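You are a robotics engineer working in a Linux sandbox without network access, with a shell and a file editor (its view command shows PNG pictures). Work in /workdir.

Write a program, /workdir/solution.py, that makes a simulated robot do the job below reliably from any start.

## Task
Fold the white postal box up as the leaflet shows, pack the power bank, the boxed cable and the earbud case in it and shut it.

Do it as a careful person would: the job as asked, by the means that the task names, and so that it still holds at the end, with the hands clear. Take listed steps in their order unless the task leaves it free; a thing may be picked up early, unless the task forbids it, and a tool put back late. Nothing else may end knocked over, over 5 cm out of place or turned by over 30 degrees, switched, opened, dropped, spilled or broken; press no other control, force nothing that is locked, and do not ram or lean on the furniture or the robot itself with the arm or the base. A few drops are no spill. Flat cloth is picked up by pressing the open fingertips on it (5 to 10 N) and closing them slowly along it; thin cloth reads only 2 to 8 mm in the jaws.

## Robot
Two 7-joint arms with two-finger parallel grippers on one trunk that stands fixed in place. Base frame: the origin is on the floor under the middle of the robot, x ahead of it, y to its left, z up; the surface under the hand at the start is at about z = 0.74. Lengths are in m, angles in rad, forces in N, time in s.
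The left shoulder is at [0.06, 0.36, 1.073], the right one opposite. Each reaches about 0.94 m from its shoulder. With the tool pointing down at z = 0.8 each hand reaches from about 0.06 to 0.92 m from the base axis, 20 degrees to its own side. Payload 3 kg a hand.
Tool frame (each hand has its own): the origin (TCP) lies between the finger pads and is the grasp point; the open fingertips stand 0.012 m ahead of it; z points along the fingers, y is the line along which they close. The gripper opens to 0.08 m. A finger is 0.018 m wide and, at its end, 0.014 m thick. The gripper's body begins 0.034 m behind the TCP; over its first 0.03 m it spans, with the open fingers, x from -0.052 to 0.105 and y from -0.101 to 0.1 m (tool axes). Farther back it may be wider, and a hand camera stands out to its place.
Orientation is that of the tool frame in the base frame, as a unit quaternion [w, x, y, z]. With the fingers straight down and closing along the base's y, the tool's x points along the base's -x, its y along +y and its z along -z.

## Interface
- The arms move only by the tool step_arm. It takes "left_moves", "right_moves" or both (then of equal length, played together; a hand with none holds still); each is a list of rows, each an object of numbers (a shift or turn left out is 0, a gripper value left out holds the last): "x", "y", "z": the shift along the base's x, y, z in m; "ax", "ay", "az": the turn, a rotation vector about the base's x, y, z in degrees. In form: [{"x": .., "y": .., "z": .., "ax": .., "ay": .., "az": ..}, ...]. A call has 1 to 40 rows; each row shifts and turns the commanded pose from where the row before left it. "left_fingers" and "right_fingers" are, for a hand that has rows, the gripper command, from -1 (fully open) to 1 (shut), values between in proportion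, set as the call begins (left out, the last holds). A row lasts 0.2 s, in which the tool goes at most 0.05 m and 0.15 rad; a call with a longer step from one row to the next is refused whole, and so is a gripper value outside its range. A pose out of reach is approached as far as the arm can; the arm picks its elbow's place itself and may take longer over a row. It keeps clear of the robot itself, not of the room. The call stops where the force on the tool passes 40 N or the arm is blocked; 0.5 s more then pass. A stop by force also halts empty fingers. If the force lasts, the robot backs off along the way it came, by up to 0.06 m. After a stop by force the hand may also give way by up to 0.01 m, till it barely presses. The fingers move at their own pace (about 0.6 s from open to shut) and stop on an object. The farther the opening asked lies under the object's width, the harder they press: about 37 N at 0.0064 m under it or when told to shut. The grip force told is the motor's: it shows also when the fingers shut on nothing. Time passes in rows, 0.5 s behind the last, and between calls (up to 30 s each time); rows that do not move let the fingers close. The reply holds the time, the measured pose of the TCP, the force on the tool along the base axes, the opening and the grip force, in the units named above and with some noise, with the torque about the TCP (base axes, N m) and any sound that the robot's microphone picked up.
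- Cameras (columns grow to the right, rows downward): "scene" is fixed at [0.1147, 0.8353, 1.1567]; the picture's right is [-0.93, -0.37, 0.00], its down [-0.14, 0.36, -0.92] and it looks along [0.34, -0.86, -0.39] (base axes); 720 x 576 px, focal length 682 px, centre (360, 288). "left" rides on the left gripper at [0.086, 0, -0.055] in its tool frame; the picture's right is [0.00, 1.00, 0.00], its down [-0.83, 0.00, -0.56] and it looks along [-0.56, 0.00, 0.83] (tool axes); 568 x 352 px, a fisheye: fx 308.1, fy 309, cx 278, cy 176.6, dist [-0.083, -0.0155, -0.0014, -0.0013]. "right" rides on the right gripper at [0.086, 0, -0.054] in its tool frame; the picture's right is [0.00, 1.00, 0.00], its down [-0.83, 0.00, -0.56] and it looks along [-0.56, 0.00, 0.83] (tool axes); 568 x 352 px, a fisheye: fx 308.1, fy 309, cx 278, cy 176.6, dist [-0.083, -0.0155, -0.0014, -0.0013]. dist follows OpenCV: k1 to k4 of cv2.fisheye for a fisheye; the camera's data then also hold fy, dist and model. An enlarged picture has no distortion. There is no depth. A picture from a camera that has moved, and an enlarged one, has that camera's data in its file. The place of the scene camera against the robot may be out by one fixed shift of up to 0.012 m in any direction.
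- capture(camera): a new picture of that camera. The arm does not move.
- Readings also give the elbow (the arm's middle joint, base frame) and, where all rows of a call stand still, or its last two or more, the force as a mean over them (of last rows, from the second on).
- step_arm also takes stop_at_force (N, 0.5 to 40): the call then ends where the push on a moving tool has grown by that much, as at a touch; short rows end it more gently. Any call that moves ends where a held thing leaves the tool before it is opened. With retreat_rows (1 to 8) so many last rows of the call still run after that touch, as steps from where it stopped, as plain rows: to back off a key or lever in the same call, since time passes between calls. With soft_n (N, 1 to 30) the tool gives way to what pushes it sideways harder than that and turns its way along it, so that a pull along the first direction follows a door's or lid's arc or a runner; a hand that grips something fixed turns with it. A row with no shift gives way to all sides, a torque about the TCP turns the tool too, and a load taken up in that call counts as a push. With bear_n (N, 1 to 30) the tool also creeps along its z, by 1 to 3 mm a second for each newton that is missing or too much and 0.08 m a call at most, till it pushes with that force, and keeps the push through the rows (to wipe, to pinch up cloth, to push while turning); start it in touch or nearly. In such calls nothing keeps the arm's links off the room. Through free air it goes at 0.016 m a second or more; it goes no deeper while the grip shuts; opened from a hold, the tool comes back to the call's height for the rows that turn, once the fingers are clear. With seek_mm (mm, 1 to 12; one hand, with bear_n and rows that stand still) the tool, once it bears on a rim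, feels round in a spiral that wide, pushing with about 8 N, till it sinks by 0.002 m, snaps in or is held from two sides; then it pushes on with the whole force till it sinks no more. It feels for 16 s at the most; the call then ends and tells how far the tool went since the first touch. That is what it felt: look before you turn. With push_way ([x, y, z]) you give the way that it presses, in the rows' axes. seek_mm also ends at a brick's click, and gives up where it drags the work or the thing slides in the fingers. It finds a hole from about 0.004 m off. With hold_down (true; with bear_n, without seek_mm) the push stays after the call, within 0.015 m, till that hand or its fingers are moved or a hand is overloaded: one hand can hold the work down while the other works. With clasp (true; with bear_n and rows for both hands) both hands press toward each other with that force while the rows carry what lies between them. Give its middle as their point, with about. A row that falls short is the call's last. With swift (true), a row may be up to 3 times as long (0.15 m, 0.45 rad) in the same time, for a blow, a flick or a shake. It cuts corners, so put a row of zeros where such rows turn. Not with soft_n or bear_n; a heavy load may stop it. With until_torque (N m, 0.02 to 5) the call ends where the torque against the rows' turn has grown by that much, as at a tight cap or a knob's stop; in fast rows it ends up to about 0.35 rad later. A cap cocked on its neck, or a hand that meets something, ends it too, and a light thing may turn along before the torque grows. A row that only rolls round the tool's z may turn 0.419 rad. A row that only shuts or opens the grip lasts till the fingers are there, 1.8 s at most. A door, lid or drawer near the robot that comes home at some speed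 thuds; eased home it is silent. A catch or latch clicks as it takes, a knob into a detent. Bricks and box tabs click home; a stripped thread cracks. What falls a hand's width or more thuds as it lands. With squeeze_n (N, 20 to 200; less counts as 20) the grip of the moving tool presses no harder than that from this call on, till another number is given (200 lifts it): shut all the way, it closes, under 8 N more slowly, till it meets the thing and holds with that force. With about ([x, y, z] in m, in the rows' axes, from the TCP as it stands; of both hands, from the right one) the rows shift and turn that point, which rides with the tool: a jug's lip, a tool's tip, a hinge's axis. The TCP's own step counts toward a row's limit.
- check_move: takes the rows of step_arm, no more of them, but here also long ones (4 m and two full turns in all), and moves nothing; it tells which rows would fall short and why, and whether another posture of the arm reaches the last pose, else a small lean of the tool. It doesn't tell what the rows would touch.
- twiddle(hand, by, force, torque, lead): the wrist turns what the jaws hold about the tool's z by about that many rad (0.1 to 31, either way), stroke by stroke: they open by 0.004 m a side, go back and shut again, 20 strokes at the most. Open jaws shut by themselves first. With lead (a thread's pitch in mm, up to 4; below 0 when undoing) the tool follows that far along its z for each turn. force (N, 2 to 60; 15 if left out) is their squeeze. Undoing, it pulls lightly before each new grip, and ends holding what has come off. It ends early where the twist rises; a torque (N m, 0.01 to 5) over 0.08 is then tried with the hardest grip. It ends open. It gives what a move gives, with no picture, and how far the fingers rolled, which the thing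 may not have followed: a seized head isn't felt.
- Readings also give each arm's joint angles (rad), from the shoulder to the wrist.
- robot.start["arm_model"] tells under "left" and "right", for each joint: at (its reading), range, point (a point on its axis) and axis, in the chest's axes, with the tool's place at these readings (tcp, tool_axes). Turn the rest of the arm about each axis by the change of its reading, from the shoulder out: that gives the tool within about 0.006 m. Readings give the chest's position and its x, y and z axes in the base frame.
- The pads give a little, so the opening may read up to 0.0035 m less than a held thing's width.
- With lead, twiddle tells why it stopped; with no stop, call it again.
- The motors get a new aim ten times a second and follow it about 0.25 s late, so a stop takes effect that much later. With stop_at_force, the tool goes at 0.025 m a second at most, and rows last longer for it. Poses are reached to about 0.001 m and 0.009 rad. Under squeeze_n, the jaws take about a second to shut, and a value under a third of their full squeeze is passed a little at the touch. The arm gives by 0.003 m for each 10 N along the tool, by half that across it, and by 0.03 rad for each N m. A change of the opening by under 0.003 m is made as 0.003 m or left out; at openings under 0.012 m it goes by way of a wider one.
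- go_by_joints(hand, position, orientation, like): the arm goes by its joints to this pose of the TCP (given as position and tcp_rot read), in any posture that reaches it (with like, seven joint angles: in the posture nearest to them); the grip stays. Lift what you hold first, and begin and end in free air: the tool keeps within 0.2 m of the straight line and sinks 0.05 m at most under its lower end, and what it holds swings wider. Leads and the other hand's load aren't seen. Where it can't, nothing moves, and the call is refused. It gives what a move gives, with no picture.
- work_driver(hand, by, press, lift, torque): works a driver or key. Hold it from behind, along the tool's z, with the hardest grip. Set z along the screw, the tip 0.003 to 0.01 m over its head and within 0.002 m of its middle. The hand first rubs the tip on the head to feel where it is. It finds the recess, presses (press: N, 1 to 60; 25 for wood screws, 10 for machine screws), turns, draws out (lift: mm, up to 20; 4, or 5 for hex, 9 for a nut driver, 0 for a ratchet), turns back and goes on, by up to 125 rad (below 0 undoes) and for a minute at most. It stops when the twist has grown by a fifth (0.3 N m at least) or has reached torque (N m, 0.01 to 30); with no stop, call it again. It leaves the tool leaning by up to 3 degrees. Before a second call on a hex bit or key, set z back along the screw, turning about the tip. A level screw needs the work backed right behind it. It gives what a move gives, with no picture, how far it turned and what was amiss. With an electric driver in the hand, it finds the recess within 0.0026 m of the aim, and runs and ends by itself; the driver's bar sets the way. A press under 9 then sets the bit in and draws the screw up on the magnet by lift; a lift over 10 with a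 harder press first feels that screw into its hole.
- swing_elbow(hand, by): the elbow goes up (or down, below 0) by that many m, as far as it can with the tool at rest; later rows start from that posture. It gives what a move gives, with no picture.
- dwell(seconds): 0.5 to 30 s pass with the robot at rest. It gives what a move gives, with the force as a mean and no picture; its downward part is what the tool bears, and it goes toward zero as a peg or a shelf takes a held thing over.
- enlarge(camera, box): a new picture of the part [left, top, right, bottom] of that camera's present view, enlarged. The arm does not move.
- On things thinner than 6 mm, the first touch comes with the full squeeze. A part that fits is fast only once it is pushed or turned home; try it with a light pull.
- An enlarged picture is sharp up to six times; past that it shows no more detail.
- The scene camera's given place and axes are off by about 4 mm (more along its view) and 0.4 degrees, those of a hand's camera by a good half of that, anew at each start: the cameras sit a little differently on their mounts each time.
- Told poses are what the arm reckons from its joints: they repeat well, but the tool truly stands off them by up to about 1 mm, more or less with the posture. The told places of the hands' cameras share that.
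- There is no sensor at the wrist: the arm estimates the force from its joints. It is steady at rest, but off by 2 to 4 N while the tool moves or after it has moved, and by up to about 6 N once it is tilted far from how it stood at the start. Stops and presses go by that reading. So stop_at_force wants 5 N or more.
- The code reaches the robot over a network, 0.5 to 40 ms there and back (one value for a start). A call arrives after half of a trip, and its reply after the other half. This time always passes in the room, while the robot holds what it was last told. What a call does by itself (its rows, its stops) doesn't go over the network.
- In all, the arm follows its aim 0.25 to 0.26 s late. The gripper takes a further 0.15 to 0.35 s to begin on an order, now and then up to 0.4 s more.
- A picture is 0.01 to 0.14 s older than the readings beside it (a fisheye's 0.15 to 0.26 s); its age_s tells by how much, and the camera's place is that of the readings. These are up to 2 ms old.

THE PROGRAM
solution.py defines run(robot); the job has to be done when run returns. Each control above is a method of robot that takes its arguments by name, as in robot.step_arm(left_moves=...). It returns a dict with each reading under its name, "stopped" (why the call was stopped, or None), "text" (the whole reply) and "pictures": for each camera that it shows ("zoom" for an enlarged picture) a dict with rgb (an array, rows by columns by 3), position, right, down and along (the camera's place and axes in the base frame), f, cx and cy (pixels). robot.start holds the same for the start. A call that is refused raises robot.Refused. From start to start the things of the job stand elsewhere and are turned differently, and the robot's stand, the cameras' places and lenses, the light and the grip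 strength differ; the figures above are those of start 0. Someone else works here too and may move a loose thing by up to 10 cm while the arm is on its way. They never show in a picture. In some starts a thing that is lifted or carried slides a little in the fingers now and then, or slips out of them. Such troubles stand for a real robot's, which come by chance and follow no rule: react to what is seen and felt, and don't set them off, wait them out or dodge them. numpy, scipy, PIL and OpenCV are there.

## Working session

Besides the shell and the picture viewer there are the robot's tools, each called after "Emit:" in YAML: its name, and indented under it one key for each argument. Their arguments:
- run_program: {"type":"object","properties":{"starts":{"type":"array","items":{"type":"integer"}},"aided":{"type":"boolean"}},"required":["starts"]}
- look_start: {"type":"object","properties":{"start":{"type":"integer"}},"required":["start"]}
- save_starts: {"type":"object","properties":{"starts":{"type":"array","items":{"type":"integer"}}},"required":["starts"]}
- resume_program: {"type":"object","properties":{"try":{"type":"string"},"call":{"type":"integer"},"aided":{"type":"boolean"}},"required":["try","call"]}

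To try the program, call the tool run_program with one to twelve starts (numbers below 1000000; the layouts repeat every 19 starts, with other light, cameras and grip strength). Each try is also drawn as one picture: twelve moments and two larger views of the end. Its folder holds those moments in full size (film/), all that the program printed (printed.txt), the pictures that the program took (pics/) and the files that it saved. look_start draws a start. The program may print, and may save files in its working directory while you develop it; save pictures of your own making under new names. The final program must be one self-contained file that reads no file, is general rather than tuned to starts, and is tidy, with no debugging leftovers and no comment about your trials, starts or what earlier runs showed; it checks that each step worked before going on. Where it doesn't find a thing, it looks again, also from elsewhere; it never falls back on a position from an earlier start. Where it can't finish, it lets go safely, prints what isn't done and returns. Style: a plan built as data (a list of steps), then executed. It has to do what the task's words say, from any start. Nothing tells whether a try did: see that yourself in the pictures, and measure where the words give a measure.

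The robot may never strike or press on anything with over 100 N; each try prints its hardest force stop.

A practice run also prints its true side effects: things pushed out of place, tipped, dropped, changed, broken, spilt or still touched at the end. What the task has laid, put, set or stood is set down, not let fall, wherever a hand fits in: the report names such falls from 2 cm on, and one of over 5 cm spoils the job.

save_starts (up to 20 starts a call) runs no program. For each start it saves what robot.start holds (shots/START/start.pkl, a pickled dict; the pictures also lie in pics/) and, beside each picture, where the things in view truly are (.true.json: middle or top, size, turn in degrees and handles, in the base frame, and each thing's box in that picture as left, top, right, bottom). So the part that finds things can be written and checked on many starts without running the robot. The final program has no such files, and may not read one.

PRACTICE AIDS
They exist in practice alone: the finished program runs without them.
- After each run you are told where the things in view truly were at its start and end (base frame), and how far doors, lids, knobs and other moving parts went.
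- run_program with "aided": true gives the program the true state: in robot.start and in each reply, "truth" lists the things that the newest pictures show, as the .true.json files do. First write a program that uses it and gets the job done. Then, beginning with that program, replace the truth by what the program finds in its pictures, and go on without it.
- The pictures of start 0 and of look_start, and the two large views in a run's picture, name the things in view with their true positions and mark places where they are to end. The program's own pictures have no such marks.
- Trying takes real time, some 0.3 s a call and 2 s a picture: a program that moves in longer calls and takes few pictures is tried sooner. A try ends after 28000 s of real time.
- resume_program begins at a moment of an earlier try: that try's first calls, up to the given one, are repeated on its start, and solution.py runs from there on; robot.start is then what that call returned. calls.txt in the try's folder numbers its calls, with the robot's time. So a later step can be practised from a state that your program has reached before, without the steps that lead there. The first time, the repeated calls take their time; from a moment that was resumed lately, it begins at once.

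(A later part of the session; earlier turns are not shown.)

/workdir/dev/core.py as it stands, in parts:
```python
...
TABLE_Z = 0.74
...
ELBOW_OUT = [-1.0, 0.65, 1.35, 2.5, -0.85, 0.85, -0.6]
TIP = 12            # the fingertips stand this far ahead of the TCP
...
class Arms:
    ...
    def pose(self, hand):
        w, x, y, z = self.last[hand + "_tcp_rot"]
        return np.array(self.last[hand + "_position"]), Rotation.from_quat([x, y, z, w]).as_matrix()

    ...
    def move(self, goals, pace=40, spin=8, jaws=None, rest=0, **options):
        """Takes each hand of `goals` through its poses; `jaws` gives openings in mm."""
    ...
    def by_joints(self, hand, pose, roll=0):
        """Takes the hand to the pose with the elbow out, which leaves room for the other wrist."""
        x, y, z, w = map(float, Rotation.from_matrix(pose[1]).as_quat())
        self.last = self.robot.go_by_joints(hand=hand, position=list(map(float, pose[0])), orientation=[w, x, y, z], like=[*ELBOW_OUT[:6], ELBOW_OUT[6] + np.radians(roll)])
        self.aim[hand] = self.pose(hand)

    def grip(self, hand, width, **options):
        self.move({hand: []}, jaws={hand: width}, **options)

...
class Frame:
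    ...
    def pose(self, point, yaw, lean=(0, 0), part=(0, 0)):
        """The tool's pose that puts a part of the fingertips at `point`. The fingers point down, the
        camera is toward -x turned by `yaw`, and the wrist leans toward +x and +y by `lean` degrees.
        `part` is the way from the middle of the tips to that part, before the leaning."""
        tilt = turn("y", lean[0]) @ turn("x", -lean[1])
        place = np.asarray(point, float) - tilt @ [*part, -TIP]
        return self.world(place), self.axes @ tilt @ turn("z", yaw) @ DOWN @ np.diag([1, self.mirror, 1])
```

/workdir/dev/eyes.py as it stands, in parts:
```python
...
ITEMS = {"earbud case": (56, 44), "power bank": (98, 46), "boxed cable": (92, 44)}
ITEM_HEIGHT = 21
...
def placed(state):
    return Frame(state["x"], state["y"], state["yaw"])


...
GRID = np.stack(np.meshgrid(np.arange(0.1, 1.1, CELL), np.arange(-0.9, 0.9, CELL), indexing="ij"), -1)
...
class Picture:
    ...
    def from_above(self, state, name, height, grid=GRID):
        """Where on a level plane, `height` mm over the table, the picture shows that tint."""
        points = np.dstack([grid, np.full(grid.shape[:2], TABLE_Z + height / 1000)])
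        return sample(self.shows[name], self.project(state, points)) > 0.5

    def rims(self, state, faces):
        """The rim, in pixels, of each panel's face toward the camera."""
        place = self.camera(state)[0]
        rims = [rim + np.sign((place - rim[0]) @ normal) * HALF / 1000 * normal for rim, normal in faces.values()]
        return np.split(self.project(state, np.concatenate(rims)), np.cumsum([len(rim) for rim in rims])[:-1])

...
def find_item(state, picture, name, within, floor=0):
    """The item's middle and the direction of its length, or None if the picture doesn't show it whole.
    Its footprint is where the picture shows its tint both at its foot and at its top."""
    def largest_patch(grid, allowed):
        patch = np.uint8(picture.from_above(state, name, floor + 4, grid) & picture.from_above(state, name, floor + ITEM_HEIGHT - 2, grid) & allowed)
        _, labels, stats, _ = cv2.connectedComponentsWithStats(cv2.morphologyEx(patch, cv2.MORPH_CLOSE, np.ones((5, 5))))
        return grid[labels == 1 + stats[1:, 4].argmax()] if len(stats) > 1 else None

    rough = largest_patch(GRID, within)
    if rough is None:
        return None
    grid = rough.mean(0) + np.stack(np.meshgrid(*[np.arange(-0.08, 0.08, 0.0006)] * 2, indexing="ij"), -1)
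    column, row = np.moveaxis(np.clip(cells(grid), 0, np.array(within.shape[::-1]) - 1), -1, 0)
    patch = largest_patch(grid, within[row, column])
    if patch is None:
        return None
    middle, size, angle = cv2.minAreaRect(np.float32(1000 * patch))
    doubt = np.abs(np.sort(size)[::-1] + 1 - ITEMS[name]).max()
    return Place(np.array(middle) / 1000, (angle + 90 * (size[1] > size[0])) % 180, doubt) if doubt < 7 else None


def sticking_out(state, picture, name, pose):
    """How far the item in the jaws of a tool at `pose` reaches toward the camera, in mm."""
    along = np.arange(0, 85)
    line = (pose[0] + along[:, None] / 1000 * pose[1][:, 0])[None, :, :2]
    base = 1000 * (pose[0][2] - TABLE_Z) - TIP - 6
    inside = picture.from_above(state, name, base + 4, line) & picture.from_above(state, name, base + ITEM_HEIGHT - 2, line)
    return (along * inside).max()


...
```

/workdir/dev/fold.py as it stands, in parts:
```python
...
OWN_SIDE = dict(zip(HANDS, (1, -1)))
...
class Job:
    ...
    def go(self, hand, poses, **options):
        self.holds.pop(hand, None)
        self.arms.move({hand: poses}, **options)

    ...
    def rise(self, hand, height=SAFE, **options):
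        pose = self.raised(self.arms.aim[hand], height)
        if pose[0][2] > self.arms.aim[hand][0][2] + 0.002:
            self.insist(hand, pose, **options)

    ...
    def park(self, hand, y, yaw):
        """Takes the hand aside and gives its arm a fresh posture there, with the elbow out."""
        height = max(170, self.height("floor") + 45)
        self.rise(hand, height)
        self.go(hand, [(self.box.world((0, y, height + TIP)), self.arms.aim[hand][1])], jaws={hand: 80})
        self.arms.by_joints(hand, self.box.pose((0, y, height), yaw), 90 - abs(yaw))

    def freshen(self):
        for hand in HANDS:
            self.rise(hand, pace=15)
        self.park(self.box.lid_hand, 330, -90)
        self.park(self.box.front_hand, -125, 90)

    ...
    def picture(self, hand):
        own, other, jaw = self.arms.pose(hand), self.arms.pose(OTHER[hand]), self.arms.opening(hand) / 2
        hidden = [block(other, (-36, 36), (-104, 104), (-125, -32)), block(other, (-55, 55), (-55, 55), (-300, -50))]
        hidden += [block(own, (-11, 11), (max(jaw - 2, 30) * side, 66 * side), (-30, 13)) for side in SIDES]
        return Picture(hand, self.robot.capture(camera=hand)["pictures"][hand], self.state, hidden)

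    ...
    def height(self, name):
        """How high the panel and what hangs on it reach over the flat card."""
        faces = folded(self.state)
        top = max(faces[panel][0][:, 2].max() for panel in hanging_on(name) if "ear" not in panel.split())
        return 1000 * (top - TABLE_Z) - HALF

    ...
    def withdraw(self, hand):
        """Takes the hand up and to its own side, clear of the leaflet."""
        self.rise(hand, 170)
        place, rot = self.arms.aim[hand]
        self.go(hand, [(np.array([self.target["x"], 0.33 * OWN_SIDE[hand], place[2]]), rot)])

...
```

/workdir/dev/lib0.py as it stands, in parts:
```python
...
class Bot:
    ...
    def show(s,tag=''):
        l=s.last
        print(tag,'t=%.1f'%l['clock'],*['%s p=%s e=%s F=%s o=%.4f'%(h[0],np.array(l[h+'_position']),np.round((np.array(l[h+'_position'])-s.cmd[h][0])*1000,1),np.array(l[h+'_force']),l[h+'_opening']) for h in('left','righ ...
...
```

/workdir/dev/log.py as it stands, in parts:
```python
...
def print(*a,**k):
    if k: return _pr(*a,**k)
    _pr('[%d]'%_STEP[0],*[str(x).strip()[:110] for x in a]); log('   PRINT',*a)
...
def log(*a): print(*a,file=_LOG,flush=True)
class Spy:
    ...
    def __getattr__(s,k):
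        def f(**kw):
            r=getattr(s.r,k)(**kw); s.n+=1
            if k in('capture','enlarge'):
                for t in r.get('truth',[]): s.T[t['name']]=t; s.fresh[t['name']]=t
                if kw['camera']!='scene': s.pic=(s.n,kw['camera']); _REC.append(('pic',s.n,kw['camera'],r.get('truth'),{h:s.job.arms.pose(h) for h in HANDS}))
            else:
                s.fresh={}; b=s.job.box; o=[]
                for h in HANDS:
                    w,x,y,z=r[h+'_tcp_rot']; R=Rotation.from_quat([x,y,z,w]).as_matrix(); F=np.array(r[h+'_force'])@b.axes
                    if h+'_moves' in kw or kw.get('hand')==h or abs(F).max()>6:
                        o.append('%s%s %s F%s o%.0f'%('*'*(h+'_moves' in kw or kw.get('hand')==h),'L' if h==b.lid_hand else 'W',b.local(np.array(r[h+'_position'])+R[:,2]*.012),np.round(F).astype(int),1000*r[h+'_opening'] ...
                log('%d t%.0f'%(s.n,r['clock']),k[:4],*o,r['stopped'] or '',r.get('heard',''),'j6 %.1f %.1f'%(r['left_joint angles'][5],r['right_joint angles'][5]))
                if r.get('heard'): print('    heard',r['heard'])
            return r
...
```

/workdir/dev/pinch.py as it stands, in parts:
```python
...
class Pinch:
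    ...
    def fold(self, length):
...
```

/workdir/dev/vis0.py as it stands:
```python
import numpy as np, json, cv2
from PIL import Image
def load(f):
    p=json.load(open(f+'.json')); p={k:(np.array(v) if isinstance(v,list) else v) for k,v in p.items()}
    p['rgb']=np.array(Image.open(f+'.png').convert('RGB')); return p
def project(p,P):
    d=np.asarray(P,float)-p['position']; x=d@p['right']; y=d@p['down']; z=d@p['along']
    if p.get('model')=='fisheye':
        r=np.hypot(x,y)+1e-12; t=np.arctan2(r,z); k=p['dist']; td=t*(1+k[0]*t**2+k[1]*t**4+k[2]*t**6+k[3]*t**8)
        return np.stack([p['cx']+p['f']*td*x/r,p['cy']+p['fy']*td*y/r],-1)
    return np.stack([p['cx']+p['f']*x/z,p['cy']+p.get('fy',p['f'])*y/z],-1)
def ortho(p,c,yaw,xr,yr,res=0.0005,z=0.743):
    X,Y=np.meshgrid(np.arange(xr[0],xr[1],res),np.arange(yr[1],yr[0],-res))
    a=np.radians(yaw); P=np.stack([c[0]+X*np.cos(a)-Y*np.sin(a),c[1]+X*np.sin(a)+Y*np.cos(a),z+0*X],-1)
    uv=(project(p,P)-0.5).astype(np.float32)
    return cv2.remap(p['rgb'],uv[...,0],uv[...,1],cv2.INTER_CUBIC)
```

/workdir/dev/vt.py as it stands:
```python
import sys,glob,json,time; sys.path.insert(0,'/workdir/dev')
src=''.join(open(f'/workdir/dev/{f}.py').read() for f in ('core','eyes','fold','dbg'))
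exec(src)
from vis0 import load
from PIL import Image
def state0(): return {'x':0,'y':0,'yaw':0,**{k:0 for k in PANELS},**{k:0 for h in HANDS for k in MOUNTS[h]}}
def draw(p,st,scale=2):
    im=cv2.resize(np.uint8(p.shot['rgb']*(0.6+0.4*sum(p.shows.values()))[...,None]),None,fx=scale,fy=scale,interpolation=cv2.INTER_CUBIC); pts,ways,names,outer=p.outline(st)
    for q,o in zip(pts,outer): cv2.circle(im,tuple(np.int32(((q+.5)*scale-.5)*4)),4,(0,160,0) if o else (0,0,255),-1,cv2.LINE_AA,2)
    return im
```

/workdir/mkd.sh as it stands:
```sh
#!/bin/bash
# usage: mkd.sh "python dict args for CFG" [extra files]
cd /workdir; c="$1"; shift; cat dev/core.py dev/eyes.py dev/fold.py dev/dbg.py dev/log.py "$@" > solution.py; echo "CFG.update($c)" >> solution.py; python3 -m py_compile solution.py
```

```bash
cd /workdir && ls runs/086_start1 runs/086_start1/pics | head -60; cat runs/086_start1/log.txt | head -70 | cut -c1-170; echo; cat runs/086_start14/log.txt | tail -42 | cut -c1-170; cat dev/show.py
```

```text
runs/086_start1:
calls.txt
film
film.png
log.txt
pics
printed.txt
rec.pkl
solution.py
st0.pkl
st1.pkl

runs/086_start1/pics:
000_left.json
000_left.png
000_right.json
000_right.png
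000_scene.json
000_scene.png
003_left.json
003_left.png
004_right.json
004_right.png
006_left.json
006_left.png
007_right.json
007_right.png
013_left.json
013_left.png
014_right.json
014_right.png
015_scene.json
015_scene.png
022_right.json
022_right.png
025_right.json
025_right.png
038_left.json
038_left.png
039_right.json
039_right.png
041_left.json
041_left.png
042_right.json
042_right.png
043_scene.json
043_scene.png
049_right.json
049_right.png
050_scene.json
050_scene.png
057_right.json
057_right.png
059_right.json
059_right.png
072_left.json
072_left.png
073_right.json
073_right.png
075_left.json
===== 0 find the things call 0
1 t1 step *L [537.6 252.3 350.1] F[ 0 -1  0] o80 *W [ 498.  -193.3  350.1] F[1 0 0] o80   j6 1.1 1.1
2 t2 step *L [469.9 200.4 389.7] F[0 0 1] o80 *W [ 469.9 -200.7  389.8] F[2 1 0] o80   j6 1.2 1.2
5 t4 step *L [409.8 200.1 390.1] F[-1  0  0] o80 *W [ 409.6 -200.2  390.9] F[1 2 0] o80   j6 1.6 1.6
8 t8 go_b *L [449.5 200.6 230. ] F[-1  0 -1] o80   j6 1.3 1.6
9 t12 go_b *W [ 450.5 -200.3  229.8] F[1 0 0] o80   j6 1.3 1.3
10 t13 dwel   j6 1.3 1.3
   LOOK (12, 'right') [-0.2 -0.3 -0.2]  | x 0.4926 y 0.0193 yaw -6.56
   AGREE [333.5   0.3]
   ITEM earbud case [-1.4 -1.4] -3 doubt 3.7
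   ITEM earbud case [-0.1 -0.5] -1 doubt 4.0
   ITEM earbud case [-1.  -0.5] -1 doubt 4.6
   ITEM earbud case [-1.  -0.9] -1 doubt 2.9
   ITEM power bank [ 1.4 -1.3] 0 doubt 1.0
   ITEM power bank [ 1.1 -2.7] 2 doubt 2.8
   ITEM power bank [-0.6 -4.5] 2 doubt 4.0
   ITEM boxed cable [-0.9 -0.5] 1 doubt 1.6
   ITEM boxed cable [-0.6 -0.9] 0 doubt 1.2
   ITEM boxed cable [-0.9  1.6] 0 doubt 1.0
   ITEM boxed cable [-2.  -1.3] 1 doubt 1.0
   ITEM boxed cable [-1.2  0.4] 0 doubt 3.4
   ITEM boxed cable [-1.5 -2.2] 0 doubt 0.9
===== 1 make room for the blank call 13
14 t19 step *L [-27.8 308.4 230.2] F[ 0  1 -1] o80   j6 1.4 1.3
15 t21 step *W [  46.8 -345.   230.2] F[ 1  0 -1] o80   j6 1.4 1.4
16 t23 go_b *W [  46.9 -346.2  229.8] F[2 0 0] o80   j6 1.4 1.4
17 t24 step *W [  37.6 -258.4  169.9] F[1 0 1] o80   j6 1.4 1.2
18 t26 step *W [ -27.8 -265.4  149.8] F[2 1 1] o80   j6 1.4 1.2
   ITEM boxed cable [-1.2 -0.7] 0 doubt 0.9
20 t28 step *W [ -27.9 -263.7   60.2] F[1 0 0] o80   j6 1.4 1.0
   PRINT   the boxed cable isn't where it was
22 t29 step *L [-27.7 309.  229.9] F[0 0 0] o80   j6 1.4 1.0
23 t30 step *W [ -27.9 -263.7   60.2] F[1 0 0] o80   j6 1.4 1.0
24 t31 step *W [ -27.9 -263.5   80.1] F[ 2  0 -2] o80   j6 1.4 1.0
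25 t32 step *L [  0.3 331.5 169.3] F[0 1 0] o80   j6 1.3 1.0
26 t34 go_b *L [  0.1 329.6 170.3] F[0 0 0] o80   j6 0.9 1.0
27 t35 step *W [ -28.  -264.   170.1] F[ 1  0 -2] o80   j6 0.9 1.2
28 t36 step *W [   0.1 -124.6  169.4] F[ 1 -2 -1] o80   j6 0.9 1.2
29 t38 go_b *W [  -0.5 -124.6  170.1] F[ 0  0 -1] o80   j6 0.9 0.8
30 t39 step *L [ -0.4 330.3 349.8] F[-1 -1 -1] o80 *W [   0.2 -125.3  350. ] F[0 1 0] o80   j6 1.3 1.3
31 t42 step *L [-48.2 227.6 389.9] F[ 0  0 -1] o80 *W [   8.9 -270.2  389.8] F[ 1  0 -1] o80   j6 1.3 1.4
34 t44 step *L [-108.   220.8  389.7] F[ 0 -1 -2] o80 *W [ -50.7 -277.5  389.5] F[2 2 0] o80   j6 1.6 1.7
   ITEM earbud case [-2.6 -1.7] -6 doubt 3.7
   ITEM earbud case [-0.  -0.6] -3 doubt 3.2
   ITEM earbud case [-0.2 -2.7] 3 doubt 3.9
   ITEM earbud case [-1.2 -0.3] -1 doubt 4.5
   ITEM power bank [ 1.6 -0.7] 0 doubt 1.2
   ITEM power bank [ 1.1 -0.4] -2 doubt 3.7
   ITEM boxed cable [ 2.1 -1.4] 6 doubt 3.1
   ITEM boxed cable [-0.5 -0.6] -1 doubt 0.8
   LOOK (36, 'right') [-0.3 -0.3 -0.2]  | x 0.4925 y 0.0193 yaw -6.60
   AGREE [334.2   0.1]
38 t47 step *L [ -4.7 331.2 170.7] F[ 0 -1  0] o80   j6 1.2 1.7
39 t50 go_b *L [ -0.2 329.3 169.7] F[-1  0  0] o80   j6 0.9 1.7
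40 t51 step *W [  -3.7 -126.5  170.1] F[1 0 0] o80   j6 0.9 1.2
41 t54 go_b *W [  -0.2 -124.6  169.1] F[3 1 0] o80   j6 0.9 0.8
   LOOK (42, 'right') [ 0.7 -0.7 -0.4]  | x 0.4935 y 0.0187 yaw -6.75
   AGREE [365.8   1. ]
44 t55 step *L [-29.8 311.  169.6] F[-1 -1  0] o80   j6 0.8 0.8
45 t57 step *W [  47.7 -346.4  170.2] F[1 2 0] o80   j6 0.8 0.9
46 t58 go_b *W [  47.2 -345.4  169.2] F[2 1 1] o80   j6 0.8 0.9
47 t59 step *W [  36.7 -256.1  169.3] F[ 1 -1  0] o80   j6 0.8 0.9
48 t60 step *W [ -27.2 -263.1  150.3] F[1 1 1] o80   j6 0.8 0.8
   ITEM boxed cable [-1.4 -1.3] 1 doubt 0.8
50 t62 step *W [ -28.  -264.7   59.9] F[1 0 0] o80   j6 0.8 0.6
   PRINT   the boxed cable isn't where it was
52 t63 step *L [-29.9 310.9 169.9] F[0 0 0] o80   j6 0.8 0.6
53 t64 step *W [ -28.  -264.6   59.9] F[1 0 0] o80   j6 0.8 0.6
54 t65 step *W [ -27.9 -264.7   80. ] F[ 1  0 -2] o80   j6 0.8 0.6
55 t66 step *L [  0.2 329.5 170.4] F[1 0 0] o80   j6 0.9 0.6

32 t51 step *W [ -90.8 -317.9  169.7] F[ 1 -3  0] o80   j6 1.4 1.2
33 t52 step *L [150.  297.7 230.3] F[-1  1  1] o80   j6 1.4 1.2
34 t53 step *W [ -90.7 -317.8  169.8] F[ 1 -2  0] o80   j6 1.4 1.2
35 t54 go_b *W [ -90.6 -317.5  170. ] F[ 1 -3  1] o80   j6 1.4 1.2
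36 t55 step *W [ -60.5 -242.4  169.9] F[ 1 -2  0] o80   j6 1.4 1.1
37 t57 step *W [  14.2 -271.6  149.5] F[-1  0  1] o80   j6 1.4 1.2
   ITEM earbud case [-2.3  0.5] -0 doubt 3.4
39 t59 step *W [  13.9 -270.4   59.9] F[ 1 -1  1] o80   j6 1.4 1.0
   ITEM earbud case [-3.7  0.5] -0 doubt 3.4
41 t62 step *W [  12.8 -270.1    5.4] F[ 2 -2  2] o66   j6 1.4 1.0
42 t64 step *W [  12.8 -269.8    6.4] F[ 1 -1  1] o44   j6 1.4 1.0
43 t65 dwel   j6 1.4 1.0
44 t67 step *W [ -16.9 -350.9   36.1] F[ 1 -2  0] o44   j6 1.4 1.0
45 t70 step *W [ -16.3 -350.7    6.7] F[2 0 1] o44 stopped in row 7 (right hand): the force on the tool changed by as much as was asked; the commanded pose now lies on th
46 t71 step *W [ -16.3 -352.     6.3] F[1 0 2] o51   j6 1.4 1.0
47 t72 step *W [ -17.2 -351.6   79.9] F[ 2 -2  0] o51   j6 1.4 1.0
48 t74 step *W [ -16.9 -351.4  129.3] F[ 3 -3  0] o80   j6 1.4 1.1
   ITEM earbud case [-2.6  0.3] 0 doubt 4.0
50 t75 step *W [ -17.6 -351.6  169.6] F[ 2 -1 -1] o80   j6 1.4 1.1
51 t76 step *W [ -90.7 -318.6  169.1] F[ 3 -3  0] o80   j6 1.4 1.1
===== 2 lay the blank square call 51
52 t78 step *L [  0.  329.9 169.9] F[-1  1  2] o80   j6 1.1 1.1
   PRINT   it found no way there; nothing moved
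53 t79 step *L [  0.3 329.9 170.1] F[-1  2  1] o80   j6 1.1 1.1
54 t80 step *W [ -90.2 -318.3  169.1] F[ 3 -3  0] o80   j6 1.1 1.1
55 t80 step *L [  0.3 329.9 170. ] F[-1  2  1] o80   j6 1.1 1.1
   PRINT   it found no way there; nothing moved
56 t81 step *L [  0.3 329.9 170. ] F[-1  2  1] o80   j6 1.1 1.1
57 t82 step *W [ -90.2 -318.3  169.1] F[ 3 -3  0] o80   j6 1.1 1.1
58 t82 step *L [  0.3 329.9 170. ] F[-1  2  1] o80   j6 1.1 1.1
   PRINT   it found no way there; nothing moved
59 t83 step *L [  0.3 329.9 170.1] F[-1  2  1] o80   j6 1.1 1.1
60 t84 step *W [ -90.2 -318.3  169.1] F[ 3 -3  0] o80   j6 1.1 1.1
61 t85 step *L [  0.3 329.9 170.1] F[-1  2  1] o80   j6 1.1 1.1
   PRINT   it found no way there; nothing moved
62 t86 step *L [  0.3 329.9 170. ] F[-1  2  1] o80   j6 1.1 1.1
63 t86 step *W [ -90.2 -318.3  169.1] F[ 3 -3  0] o80   j6 1.1 1.1
64 t87 step *L [ -0.3 330.6 170. ] F[-1  1  0] o80   j6 1.1 1.1
   PRINT   it found no way there; nothing moved
65 t88 step *L [ -0.1 330.6 170. ] F[-1  1  0] o80   j6 1.1 1.1
66 t88 step *W [ -90.4 -318.2  169.2] F[ 2 -3  0] o80   j6 1.1 1.1
   PRINT NOT DONE
exec(open('/workdir/dev/vt.py').read())
import pickle
def looks(run):
    d=sorted(glob.glob(f'/workdir/runs/{run}*'))[-1]; R=pickle.load(open(d+'/rec.pkl','rb'))
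    fs=sorted([f[:-4] for f in glob.glob(d+'/pics/*.png') if 'scene' not in f and '/000_' not in f],key=lambda f:int(f.split('/')[-1].split('_')[0]))
    for r,f in zip([r for r in R if r[0]=='pic'],fs): FILES[d,r[1]]=f; TRUTH[d,r[1]]=r[3]; POSES[d,r[1]]=r[4] if len(r)>4 else None; assert f.endswith(r[2])
    return d,[r for r in R if r[0]=='look']
FILES={}; POSES={}; TRUTH={}
def pic(d,n,cam=None,st=None):
    f=FILES[d,n]; h=f.split('_')[-1]; P=POSES[d,n]
    if not P: return Picture(h,load(f),state0(),[])
    class A: pose=staticmethod(lambda k:P[k])
    class R: capture=staticmethod(lambda camera:{'pictures':{camera:load(f)}})
    j=Job.__new__(Job); j.arms=A; j.robot=R; j.state=st or state0(); return j.picture(h)
if __name__=='__main__':
    d,L=looks(sys.argv[1]); ims=[]; mode=sys.argv[2]; sc=1.4
    for _,n,cam,moved,before,est,tr in L:
        if str(n) in sys.argv[3:]:
            p=pic(d,n,cam); im=draw(p,est if mode=='e' else {**est,**tr},sc) if mode!='r' else cv2.resize(p.shot['rgb'],None,fx=sc,fy=sc,interpolation=cv2.INTER_CUBIC)
            cv2.putText(im,str(n),(5,20),0,0.7,(255,255,0),2); ims.append(im)
    if len(ims)%2: ims.append(ims[0]*0)
    Image.fromarray(np.vstack([np.hstack(ims[i:i+2]) for i in range(0,len(ims),2)])).save('/workdir/pics/t.png')
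```

```bash
cd /workdir && python3 - <<'P'
from PIL import Image
import numpy as np
a=[np.array(Image.open(f'runs/086_start1/pics/{n}_right.png').convert('RGB')) for n in ('022','025')]
Image.fromarray(np.hstack(a)).resize((1600,496)).save('pics/t.png')
P
cat runs/086_start14/calls.txt | sed -n 50,56p | cut -c1-400; cat dev/vt.py | head -40; grep -n "by_joints" dev/fold_v3.py dev/core.py
```

```text
50 74.6 s step_arm
51 75.8 s step_arm
52 78.0 s step_arm
53 78.8 s step_arm
54 79.5 s step_arm
55 80.3 s step_arm
56 81.0 s step_arm
import sys,glob,json,time; sys.path.insert(0,'/workdir/dev')
src=''.join(open(f'/workdir/dev/{f}.py').read() for f in ('core','eyes','fold','dbg'))
exec(src)
from vis0 import load
from PIL import Image
def state0(): return {'x':0,'y':0,'yaw':0,**{k:0 for k in PANELS},**{k:0 for h in HANDS for k in MOUNTS[h]}}
def draw(p,st,scale=2):
    im=cv2.resize(np.uint8(p.shot['rgb']*(0.6+0.4*sum(p.shows.values()))[...,None]),None,fx=scale,fy=scale,interpolation=cv2.INTER_CUBIC); pts,ways,names,outer=p.outline(st)
    for q,o in zip(pts,outer): cv2.circle(im,tuple(np.int32(((q+.5)*scale-.5)*4)),4,(0,160,0) if o else (0,0,255),-1,cv2.LINE_AA,2)
    return im
dev/fold_v3.py:105:        self.arms.by_joints(hand, self.box.pose((0, y, 170), yaw), 90 - abs(yaw))
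dev/fold_v3.py:171:            self.arms.by_joints(hand, ROOM.pose((450, 200 * side, 230), -90 * side))
dev/fold_v3.py:281:        self.arms.by_joints(hand, (self.arms.aim[hand][0], grasp(0, yaw)[1]), 90 + yaw * side)
dev/core.py:98:    def by_joints(self, hand, pose, roll=0):
dev/core.py:101:        self.last = self.robot.go_by_joints(hand=hand, position=list(map(float, pose[0])), orientation=[w, x, y, z], like=[*ELBOW_OUT[:6], ELBOW_OUT[6] + np.radians(roll)])
```

View /workdir/pics/t.png

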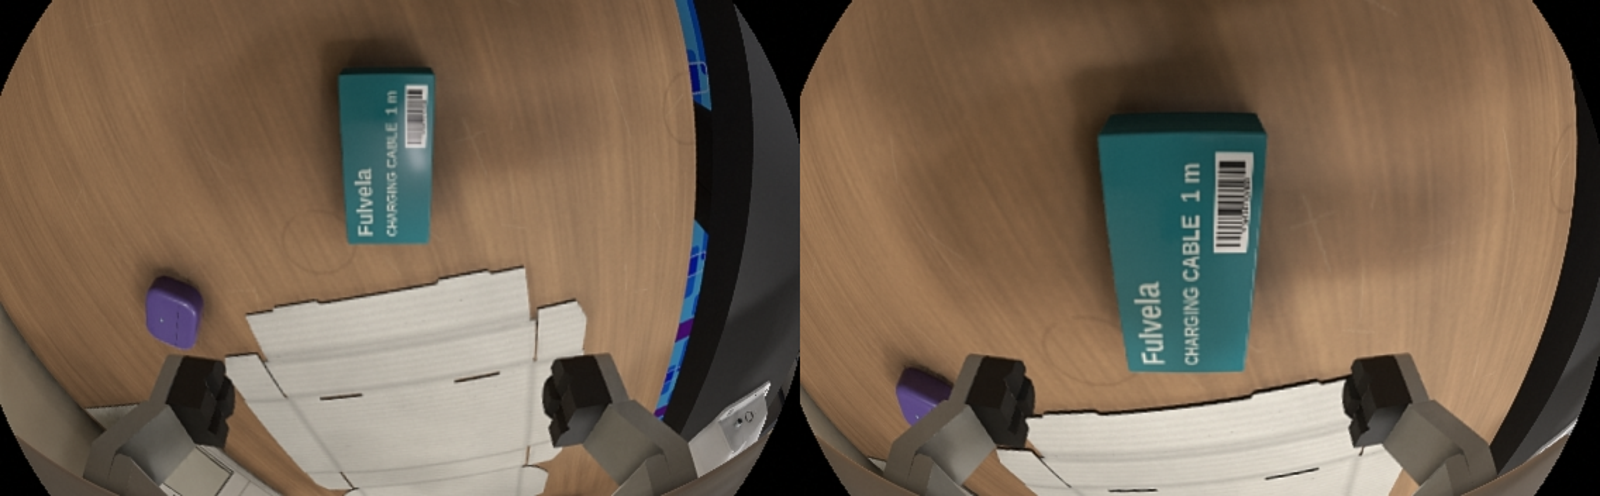

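```bash
cd /workdir && python3 - <<'P'
import re
e=open('dev/eyes.py').read()
e=e.replace('''    def rims(self, state, faces):
        """The rim, in pixels''','''    def standing(self, state, name, floor, grid):
        """Where that item stands on a level plane: its top shows there, and the table or the card doesn't show at its foot."""
        top, foot = floor + ITEM_HEIGHT - 2, floor + 4
        return self.from_above(state, name, top, grid) & ~self.from_above(state, "table", foot, grid) & ~self.from_above(state, "card", foot, grid)

    def rims(self, state, faces):
        """The rim, in pixels''')
e=e.replace('''    """The item's middle and the direction of its length, or None if the picture doesn't show it whole.
    Its footprint is where the picture shows its tint both at its foot and at its top."""''','''    """The item's middle and the direction of its length, or None if the picture doesn't show it whole."""''')
e=e.replace('''np.uint8(picture.from_above(state, name, floor + 4, grid) & picture.from_above(state, name, floor + ITEM_HEIGHT - 2, grid) & allowed)''','''np.uint8(picture.standing(state, name, floor, grid) & allowed)''')
e=e.replace('''    base = 1000 * (pose[0][2] - TABLE_Z) - TIP - 6
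    inside = picture.from_above(state, name, base + 4, line) & picture.from_above(state, name, base + ITEM_HEIGHT - 2, line)
    return (along * inside).max()''','''    return (along * picture.standing(state, name, 1000 * (pose[0][2] - TABLE_Z) - TIP - 6, line)).max()''')
open('dev/eyes_new.py','w').write(e)
P
cat > dev/itemtest.py <<'P'
import sys
exec(open('/workdir/dev/show.py').read().split("if __name__")[0])
new=open('/workdir/dev/eyes_new.py').read()
old_find=find_item; OldPicture=Picture
ns=dict(globals()); exec(new,ns)
rows=[]
for d in sorted(glob.glob('/workdir/runs/0[78]*')):
    try: R=pickle.load(open(d+'/rec.pkl','rb'))
    except Exception: continue
    fs=sorted([f[:-4] for f in glob.glob(d+'/pics/*.png') if 'scene' not in f and '/000_' not in f],key=lambda f:int(f.split('/')[-1].split('_')[0]))
    L=[r for r in R if r[0]=='look']
    if not L: continue
    st=L[0][5]
    for r,f in zip([r for r in R if r[0]=='pic'],fs):
        if not f.endswith(r[2]): break
        sh=load(f); T={t['name']:t for t in r[3] or []}
        if not any(n in T for n in ITEMS): continue
        po=OldPicture(r[2],sh,st,[]); pn=ns['Picture'](r[2],sh,st,[])
        for n in ITEMS:
            if n not in T or T[n]['centre'][2]>0.76: continue
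            c=np.array(T[n]['centre']); W=np.linalg.norm(GRID-c[:2],axis=-1)<0.15
            dist=np.linalg.norm(c-sh['position'])
            if dist>0.3: continue
            a=old_find(st,po,n,W); b=ns['find_item'](st,pn,n,W)
            fm=lambda p:'   -   ' if p is None else '%5.1f %5.1f a%3.0f d%.1f'%(*(1000*(p.middle-c[:2])),(p.angle-T[n]['yaw']+90)%180-90,p.doubt)
            print(d[-12:],f[-9:],n[:6],'%.2f'%dist,'|',fm(a),'|',fm(b))
P
python3 dev/itemtest.py 2>&1 | awk '!/   -    \|    -   $/' | head -90
```

```text
s/073_start7 022_right earbud 0.30 |  -0.8  -1.3 a  2 d3.1 |  -1.7  -1.6 a  0 d1.6
s/073_start7 022_right boxed  0.23 |  -0.4  -1.3 a -0 d1.1 |   0.2  -2.3 a -0 d2.5
s/073_start7 024_right boxed  0.15 |   0.2  -1.7 a -1 d1.5 |   0.5  -2.1 a -1 d2.6
s/073_start7 045_right earbud 0.22 |   1.2  -2.9 a  1 d2.1 |   0.9  -2.7 a  2 d1.4
s/073_start7 047_right earbud 0.14 |  -0.0  -2.2 a  0 d1.6 |  -0.1  -2.0 a  1 d1.3
s/077_start7 506_right earbud 0.22 |   1.5  -1.3 a  2 d3.2 |   0.8  -1.2 a  0 d2.2
s/077_start7 508_right earbud 0.13 |  36.8  42.6 a  0 d2.2 |  36.8  43.1 a  0 d1.6
s/077_start7 519_right earbud 0.22 |   1.1  -2.4 a  0 d2.2 |   0.4  -1.7 a  0 d1.0
s/077_start7 521_right earbud 0.14 |  -0.6  -1.3 a  0 d2.2 |  -0.6  -1.3 a  0 d2.2
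s/077_start7 /538_left power  0.22 |  -0.5   0.1 a -1 d1.6 |  -0.5   0.2 a -1 d1.6
s/077_start7 /540_left power  0.13 |  -0.6   0.2 a -1 d1.1 |  -0.5   0.3 a -1 d1.2
s/077_start7 557_right boxed  0.23 |  -0.1  -1.3 a  0 d0.8 |  -1.1  -1.5 a  0 d2.0
s/077_start7 559_right boxed  0.16 |   1.0  -1.9 a  0 d2.6 |   0.4  -1.8 a  0 d3.8
s/078_start7 556_right earbud 0.22 |   1.0  -2.2 a  0 d3.4 |   0.4  -2.3 a  0 d1.6
s/078_start7 558_right earbud 0.13 |   4.3   2.2 a -1 d3.4 |   3.7   3.0 a -1 d1.6
s/078_start7 560_right earbud 0.14 |   0.1  -2.1 a -1 d2.8 |  -0.2  -1.7 a  0 d2.1
s/078_start7 /577_left power  0.22 |  -0.5  -0.0 a -1 d1.6 |  -0.4   0.0 a -1 d1.6
s/078_start7 /579_left power  0.13 |  -0.7   0.0 a -1 d1.2 |  -0.6   0.1 a -1 d1.2
s/078_start7 595_right boxed  0.23 |   0.6  -1.4 a  0 d1.1 |   0.6  -1.4 a  0 d1.1
s/078_start7 597_right boxed  0.16 |   0.5  -1.5 a  0 d2.6 |   0.2  -1.3 a  0 d3.8
s/086_start1 014_right boxed  0.29 |  -1.3  -2.0 a -0 d0.8 |  -1.4  -2.3 a -0 d1.0
s/086_start1 022_right boxed  0.23 |  -1.2  -0.7 a  0 d0.9 |  -1.3  -1.6 a  0 d2.0
s/086_start1 025_right boxed  0.15 |    -    |  -1.5  -1.8 a  0 d2.4
s/086_start1 049_right earbud 0.27 |  -1.2  -1.1 a -1 d4.3 |  -1.8  -1.6 a  0 d2.6
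s/086_start1 057_right boxed  0.23 |  -1.4  -1.3 a  1 d0.8 |  -1.6  -2.1 a  1 d2.4
s/086_start1 059_right boxed  0.15 |    -    |  -1.7  -1.9 a  0 d2.7
s/086_start1 083_right earbud 0.27 |  -0.5  -0.4 a  0 d3.8 |  -1.3  -0.7 a -0 d2.1
s/086_start1 091_right boxed  0.23 |  -1.2  -1.0 a  0 d1.0 |  -1.3  -1.7 a  0 d2.0
s/086_start1 093_right boxed  0.15 |    -    |  -1.5  -2.0 a  0 d2.7
s/086_start1 117_right earbud 0.27 |  -0.6  -0.9 a -1 d3.7 |  -1.2  -1.5 a -1 d2.0
s/086_start1 124_right boxed  0.23 |  -1.8  -1.4 a  1 d1.2 |  -2.0  -2.4 a  1 d2.4
s/086_start1 127_right boxed  0.15 |    -    |  -1.7  -2.2 a  0 d3.2
s/086_start1 150_right earbud 0.27 |  -0.9  -0.3 a  1 d4.3 |  -1.7  -0.7 a  0 d2.5
s/086_start6 022_right earbud 0.22 |  -1.0   1.2 a -0 d4.3 |  -1.6  -0.1 a -0 d1.5
s/086_start6 022_right boxed  0.25 |  -0.8   0.4 a -1 d2.0 |  -0.8   0.2 a -2 d3.2
s/086_start6 025_right earbud 0.15 |  -1.2   0.6 a -0 d2.3 |  -1.4   0.4 a -0 d1.8
s/086_start6 025_right boxed  0.18 |  -0.4   0.3 a -1 d4.0 |  -0.1  -0.3 a -1 d5.8
s/086_start6 036_right earbud 0.21 |   0.3   0.8 a  0 d4.0 |  -0.9   0.7 a  0 d2.2
s/086_start6 046_right boxed  0.23 |  -0.2  -0.2 a -1 d1.1 |  -1.0  -0.7 a -1 d1.8
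s/086_start6 048_right boxed  0.15 |    -    |  -0.6  -0.3 a -1 d3.0
s/086_start6 081_right boxed  0.22 |  -0.5  -0.5 a -1 d0.7 |  -1.4  -1.0 a -0 d1.7
s/086_start6 084_right boxed  0.15 |    -    |  -0.5  -0.4 a -1 d1.8
s/086_start6 117_right boxed  0.22 |   0.1  -0.1 a -1 d1.2 |  -0.8  -0.7 a -1 d2.4
s/086_start6 119_right boxed  0.15 |    -    |  -0.6  -0.1 a -1 d3.1
s/086_start6 150_right boxed  0.22 |   0.1  -0.1 a -1 d1.3 |  -0.6  -0.4 a -1 d2.7
s/086_start6 153_right boxed  0.15 |    -    |  -0.7  -0.3 a -1 d3.2
```

```bash
cd /workdir && cp dev/eyes_new.py dev/eyes.py && python3 - <<'P'
e=open('dev/eyes.py').read()
e=e.replace("np.abs(np.sort(size)[::-1] + 1 - ITEMS[name]).max()","np.abs(np.sort(size)[::-1] - ITEMS[name]).max()")
open('dev/eyes.py','w').write(e)
c=open('dev/core.py').read()
old=c[c.index("    def by_joints"):c.index("    def grip")]
new='''    def by_joints(self, hand, pose, roll=0):
        """Takes the hand to the pose, if possible with the elbow out, which leaves room for the other wrist."""
        x, y, z, w = map(float, Rotation.from_matrix(pose[1]).as_quat())
        posture = [*ELBOW_OUT[:6], ELBOW_OUT[6] + float(np.radians(roll))]
        try:
            self.last = self.robot.go_by_joints(hand=hand, position=pose[0].tolist(), orientation=[w, x, y, z], like=posture)
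            self.aim[hand] = self.pose(hand)
        except self.robot.Refused:
            self.move({hand: [pose]})

'''
c=c.replace(old,new)
open('dev/core.py','w').write(c)
f=open('dev/fold.py').read()
old=f[f.index("        height = max(170, self.height(\"floor\") + 45)"):f.index("    def freshen")]
new='''        height = max(170, self.height("floor") + 45)
        pose = placed({**self.target, "x": max(self.target["x"], 0.46)}).pose((0, y, height), yaw)
        self.rise(hand, height)
        self.go(hand, [(pose[0], self.arms.aim[hand][1])], jaws={hand: 80})
        self.arms.by_joints(hand, pose, 90 - abs(yaw))

'''
f=f.replace(old,new)
f=f.replace('''        self.go(hand, [(np.array([self.target["x"], 0.33 * OWN_SIDE[hand], place[2]]), rot)])''','''        self.go(hand, [(np.array([self.target["x"], 0.33 * OWN_SIDE[hand], place[2]]), rot)])''')
open('dev/fold.py','w').write(f)
l=open('dev/log.py').read()
l=l.replace("            r=getattr(s.r,k)(**kw); s.n+=1","            try: r=getattr(s.r,k)(**kw); s.n+=1\n            except s.Refused as e: print('REFUSED',k,e); raise")
open('dev/log.py','w').write(l)
P
./mkd.sh "last=99"
```

```text
(no output)
```

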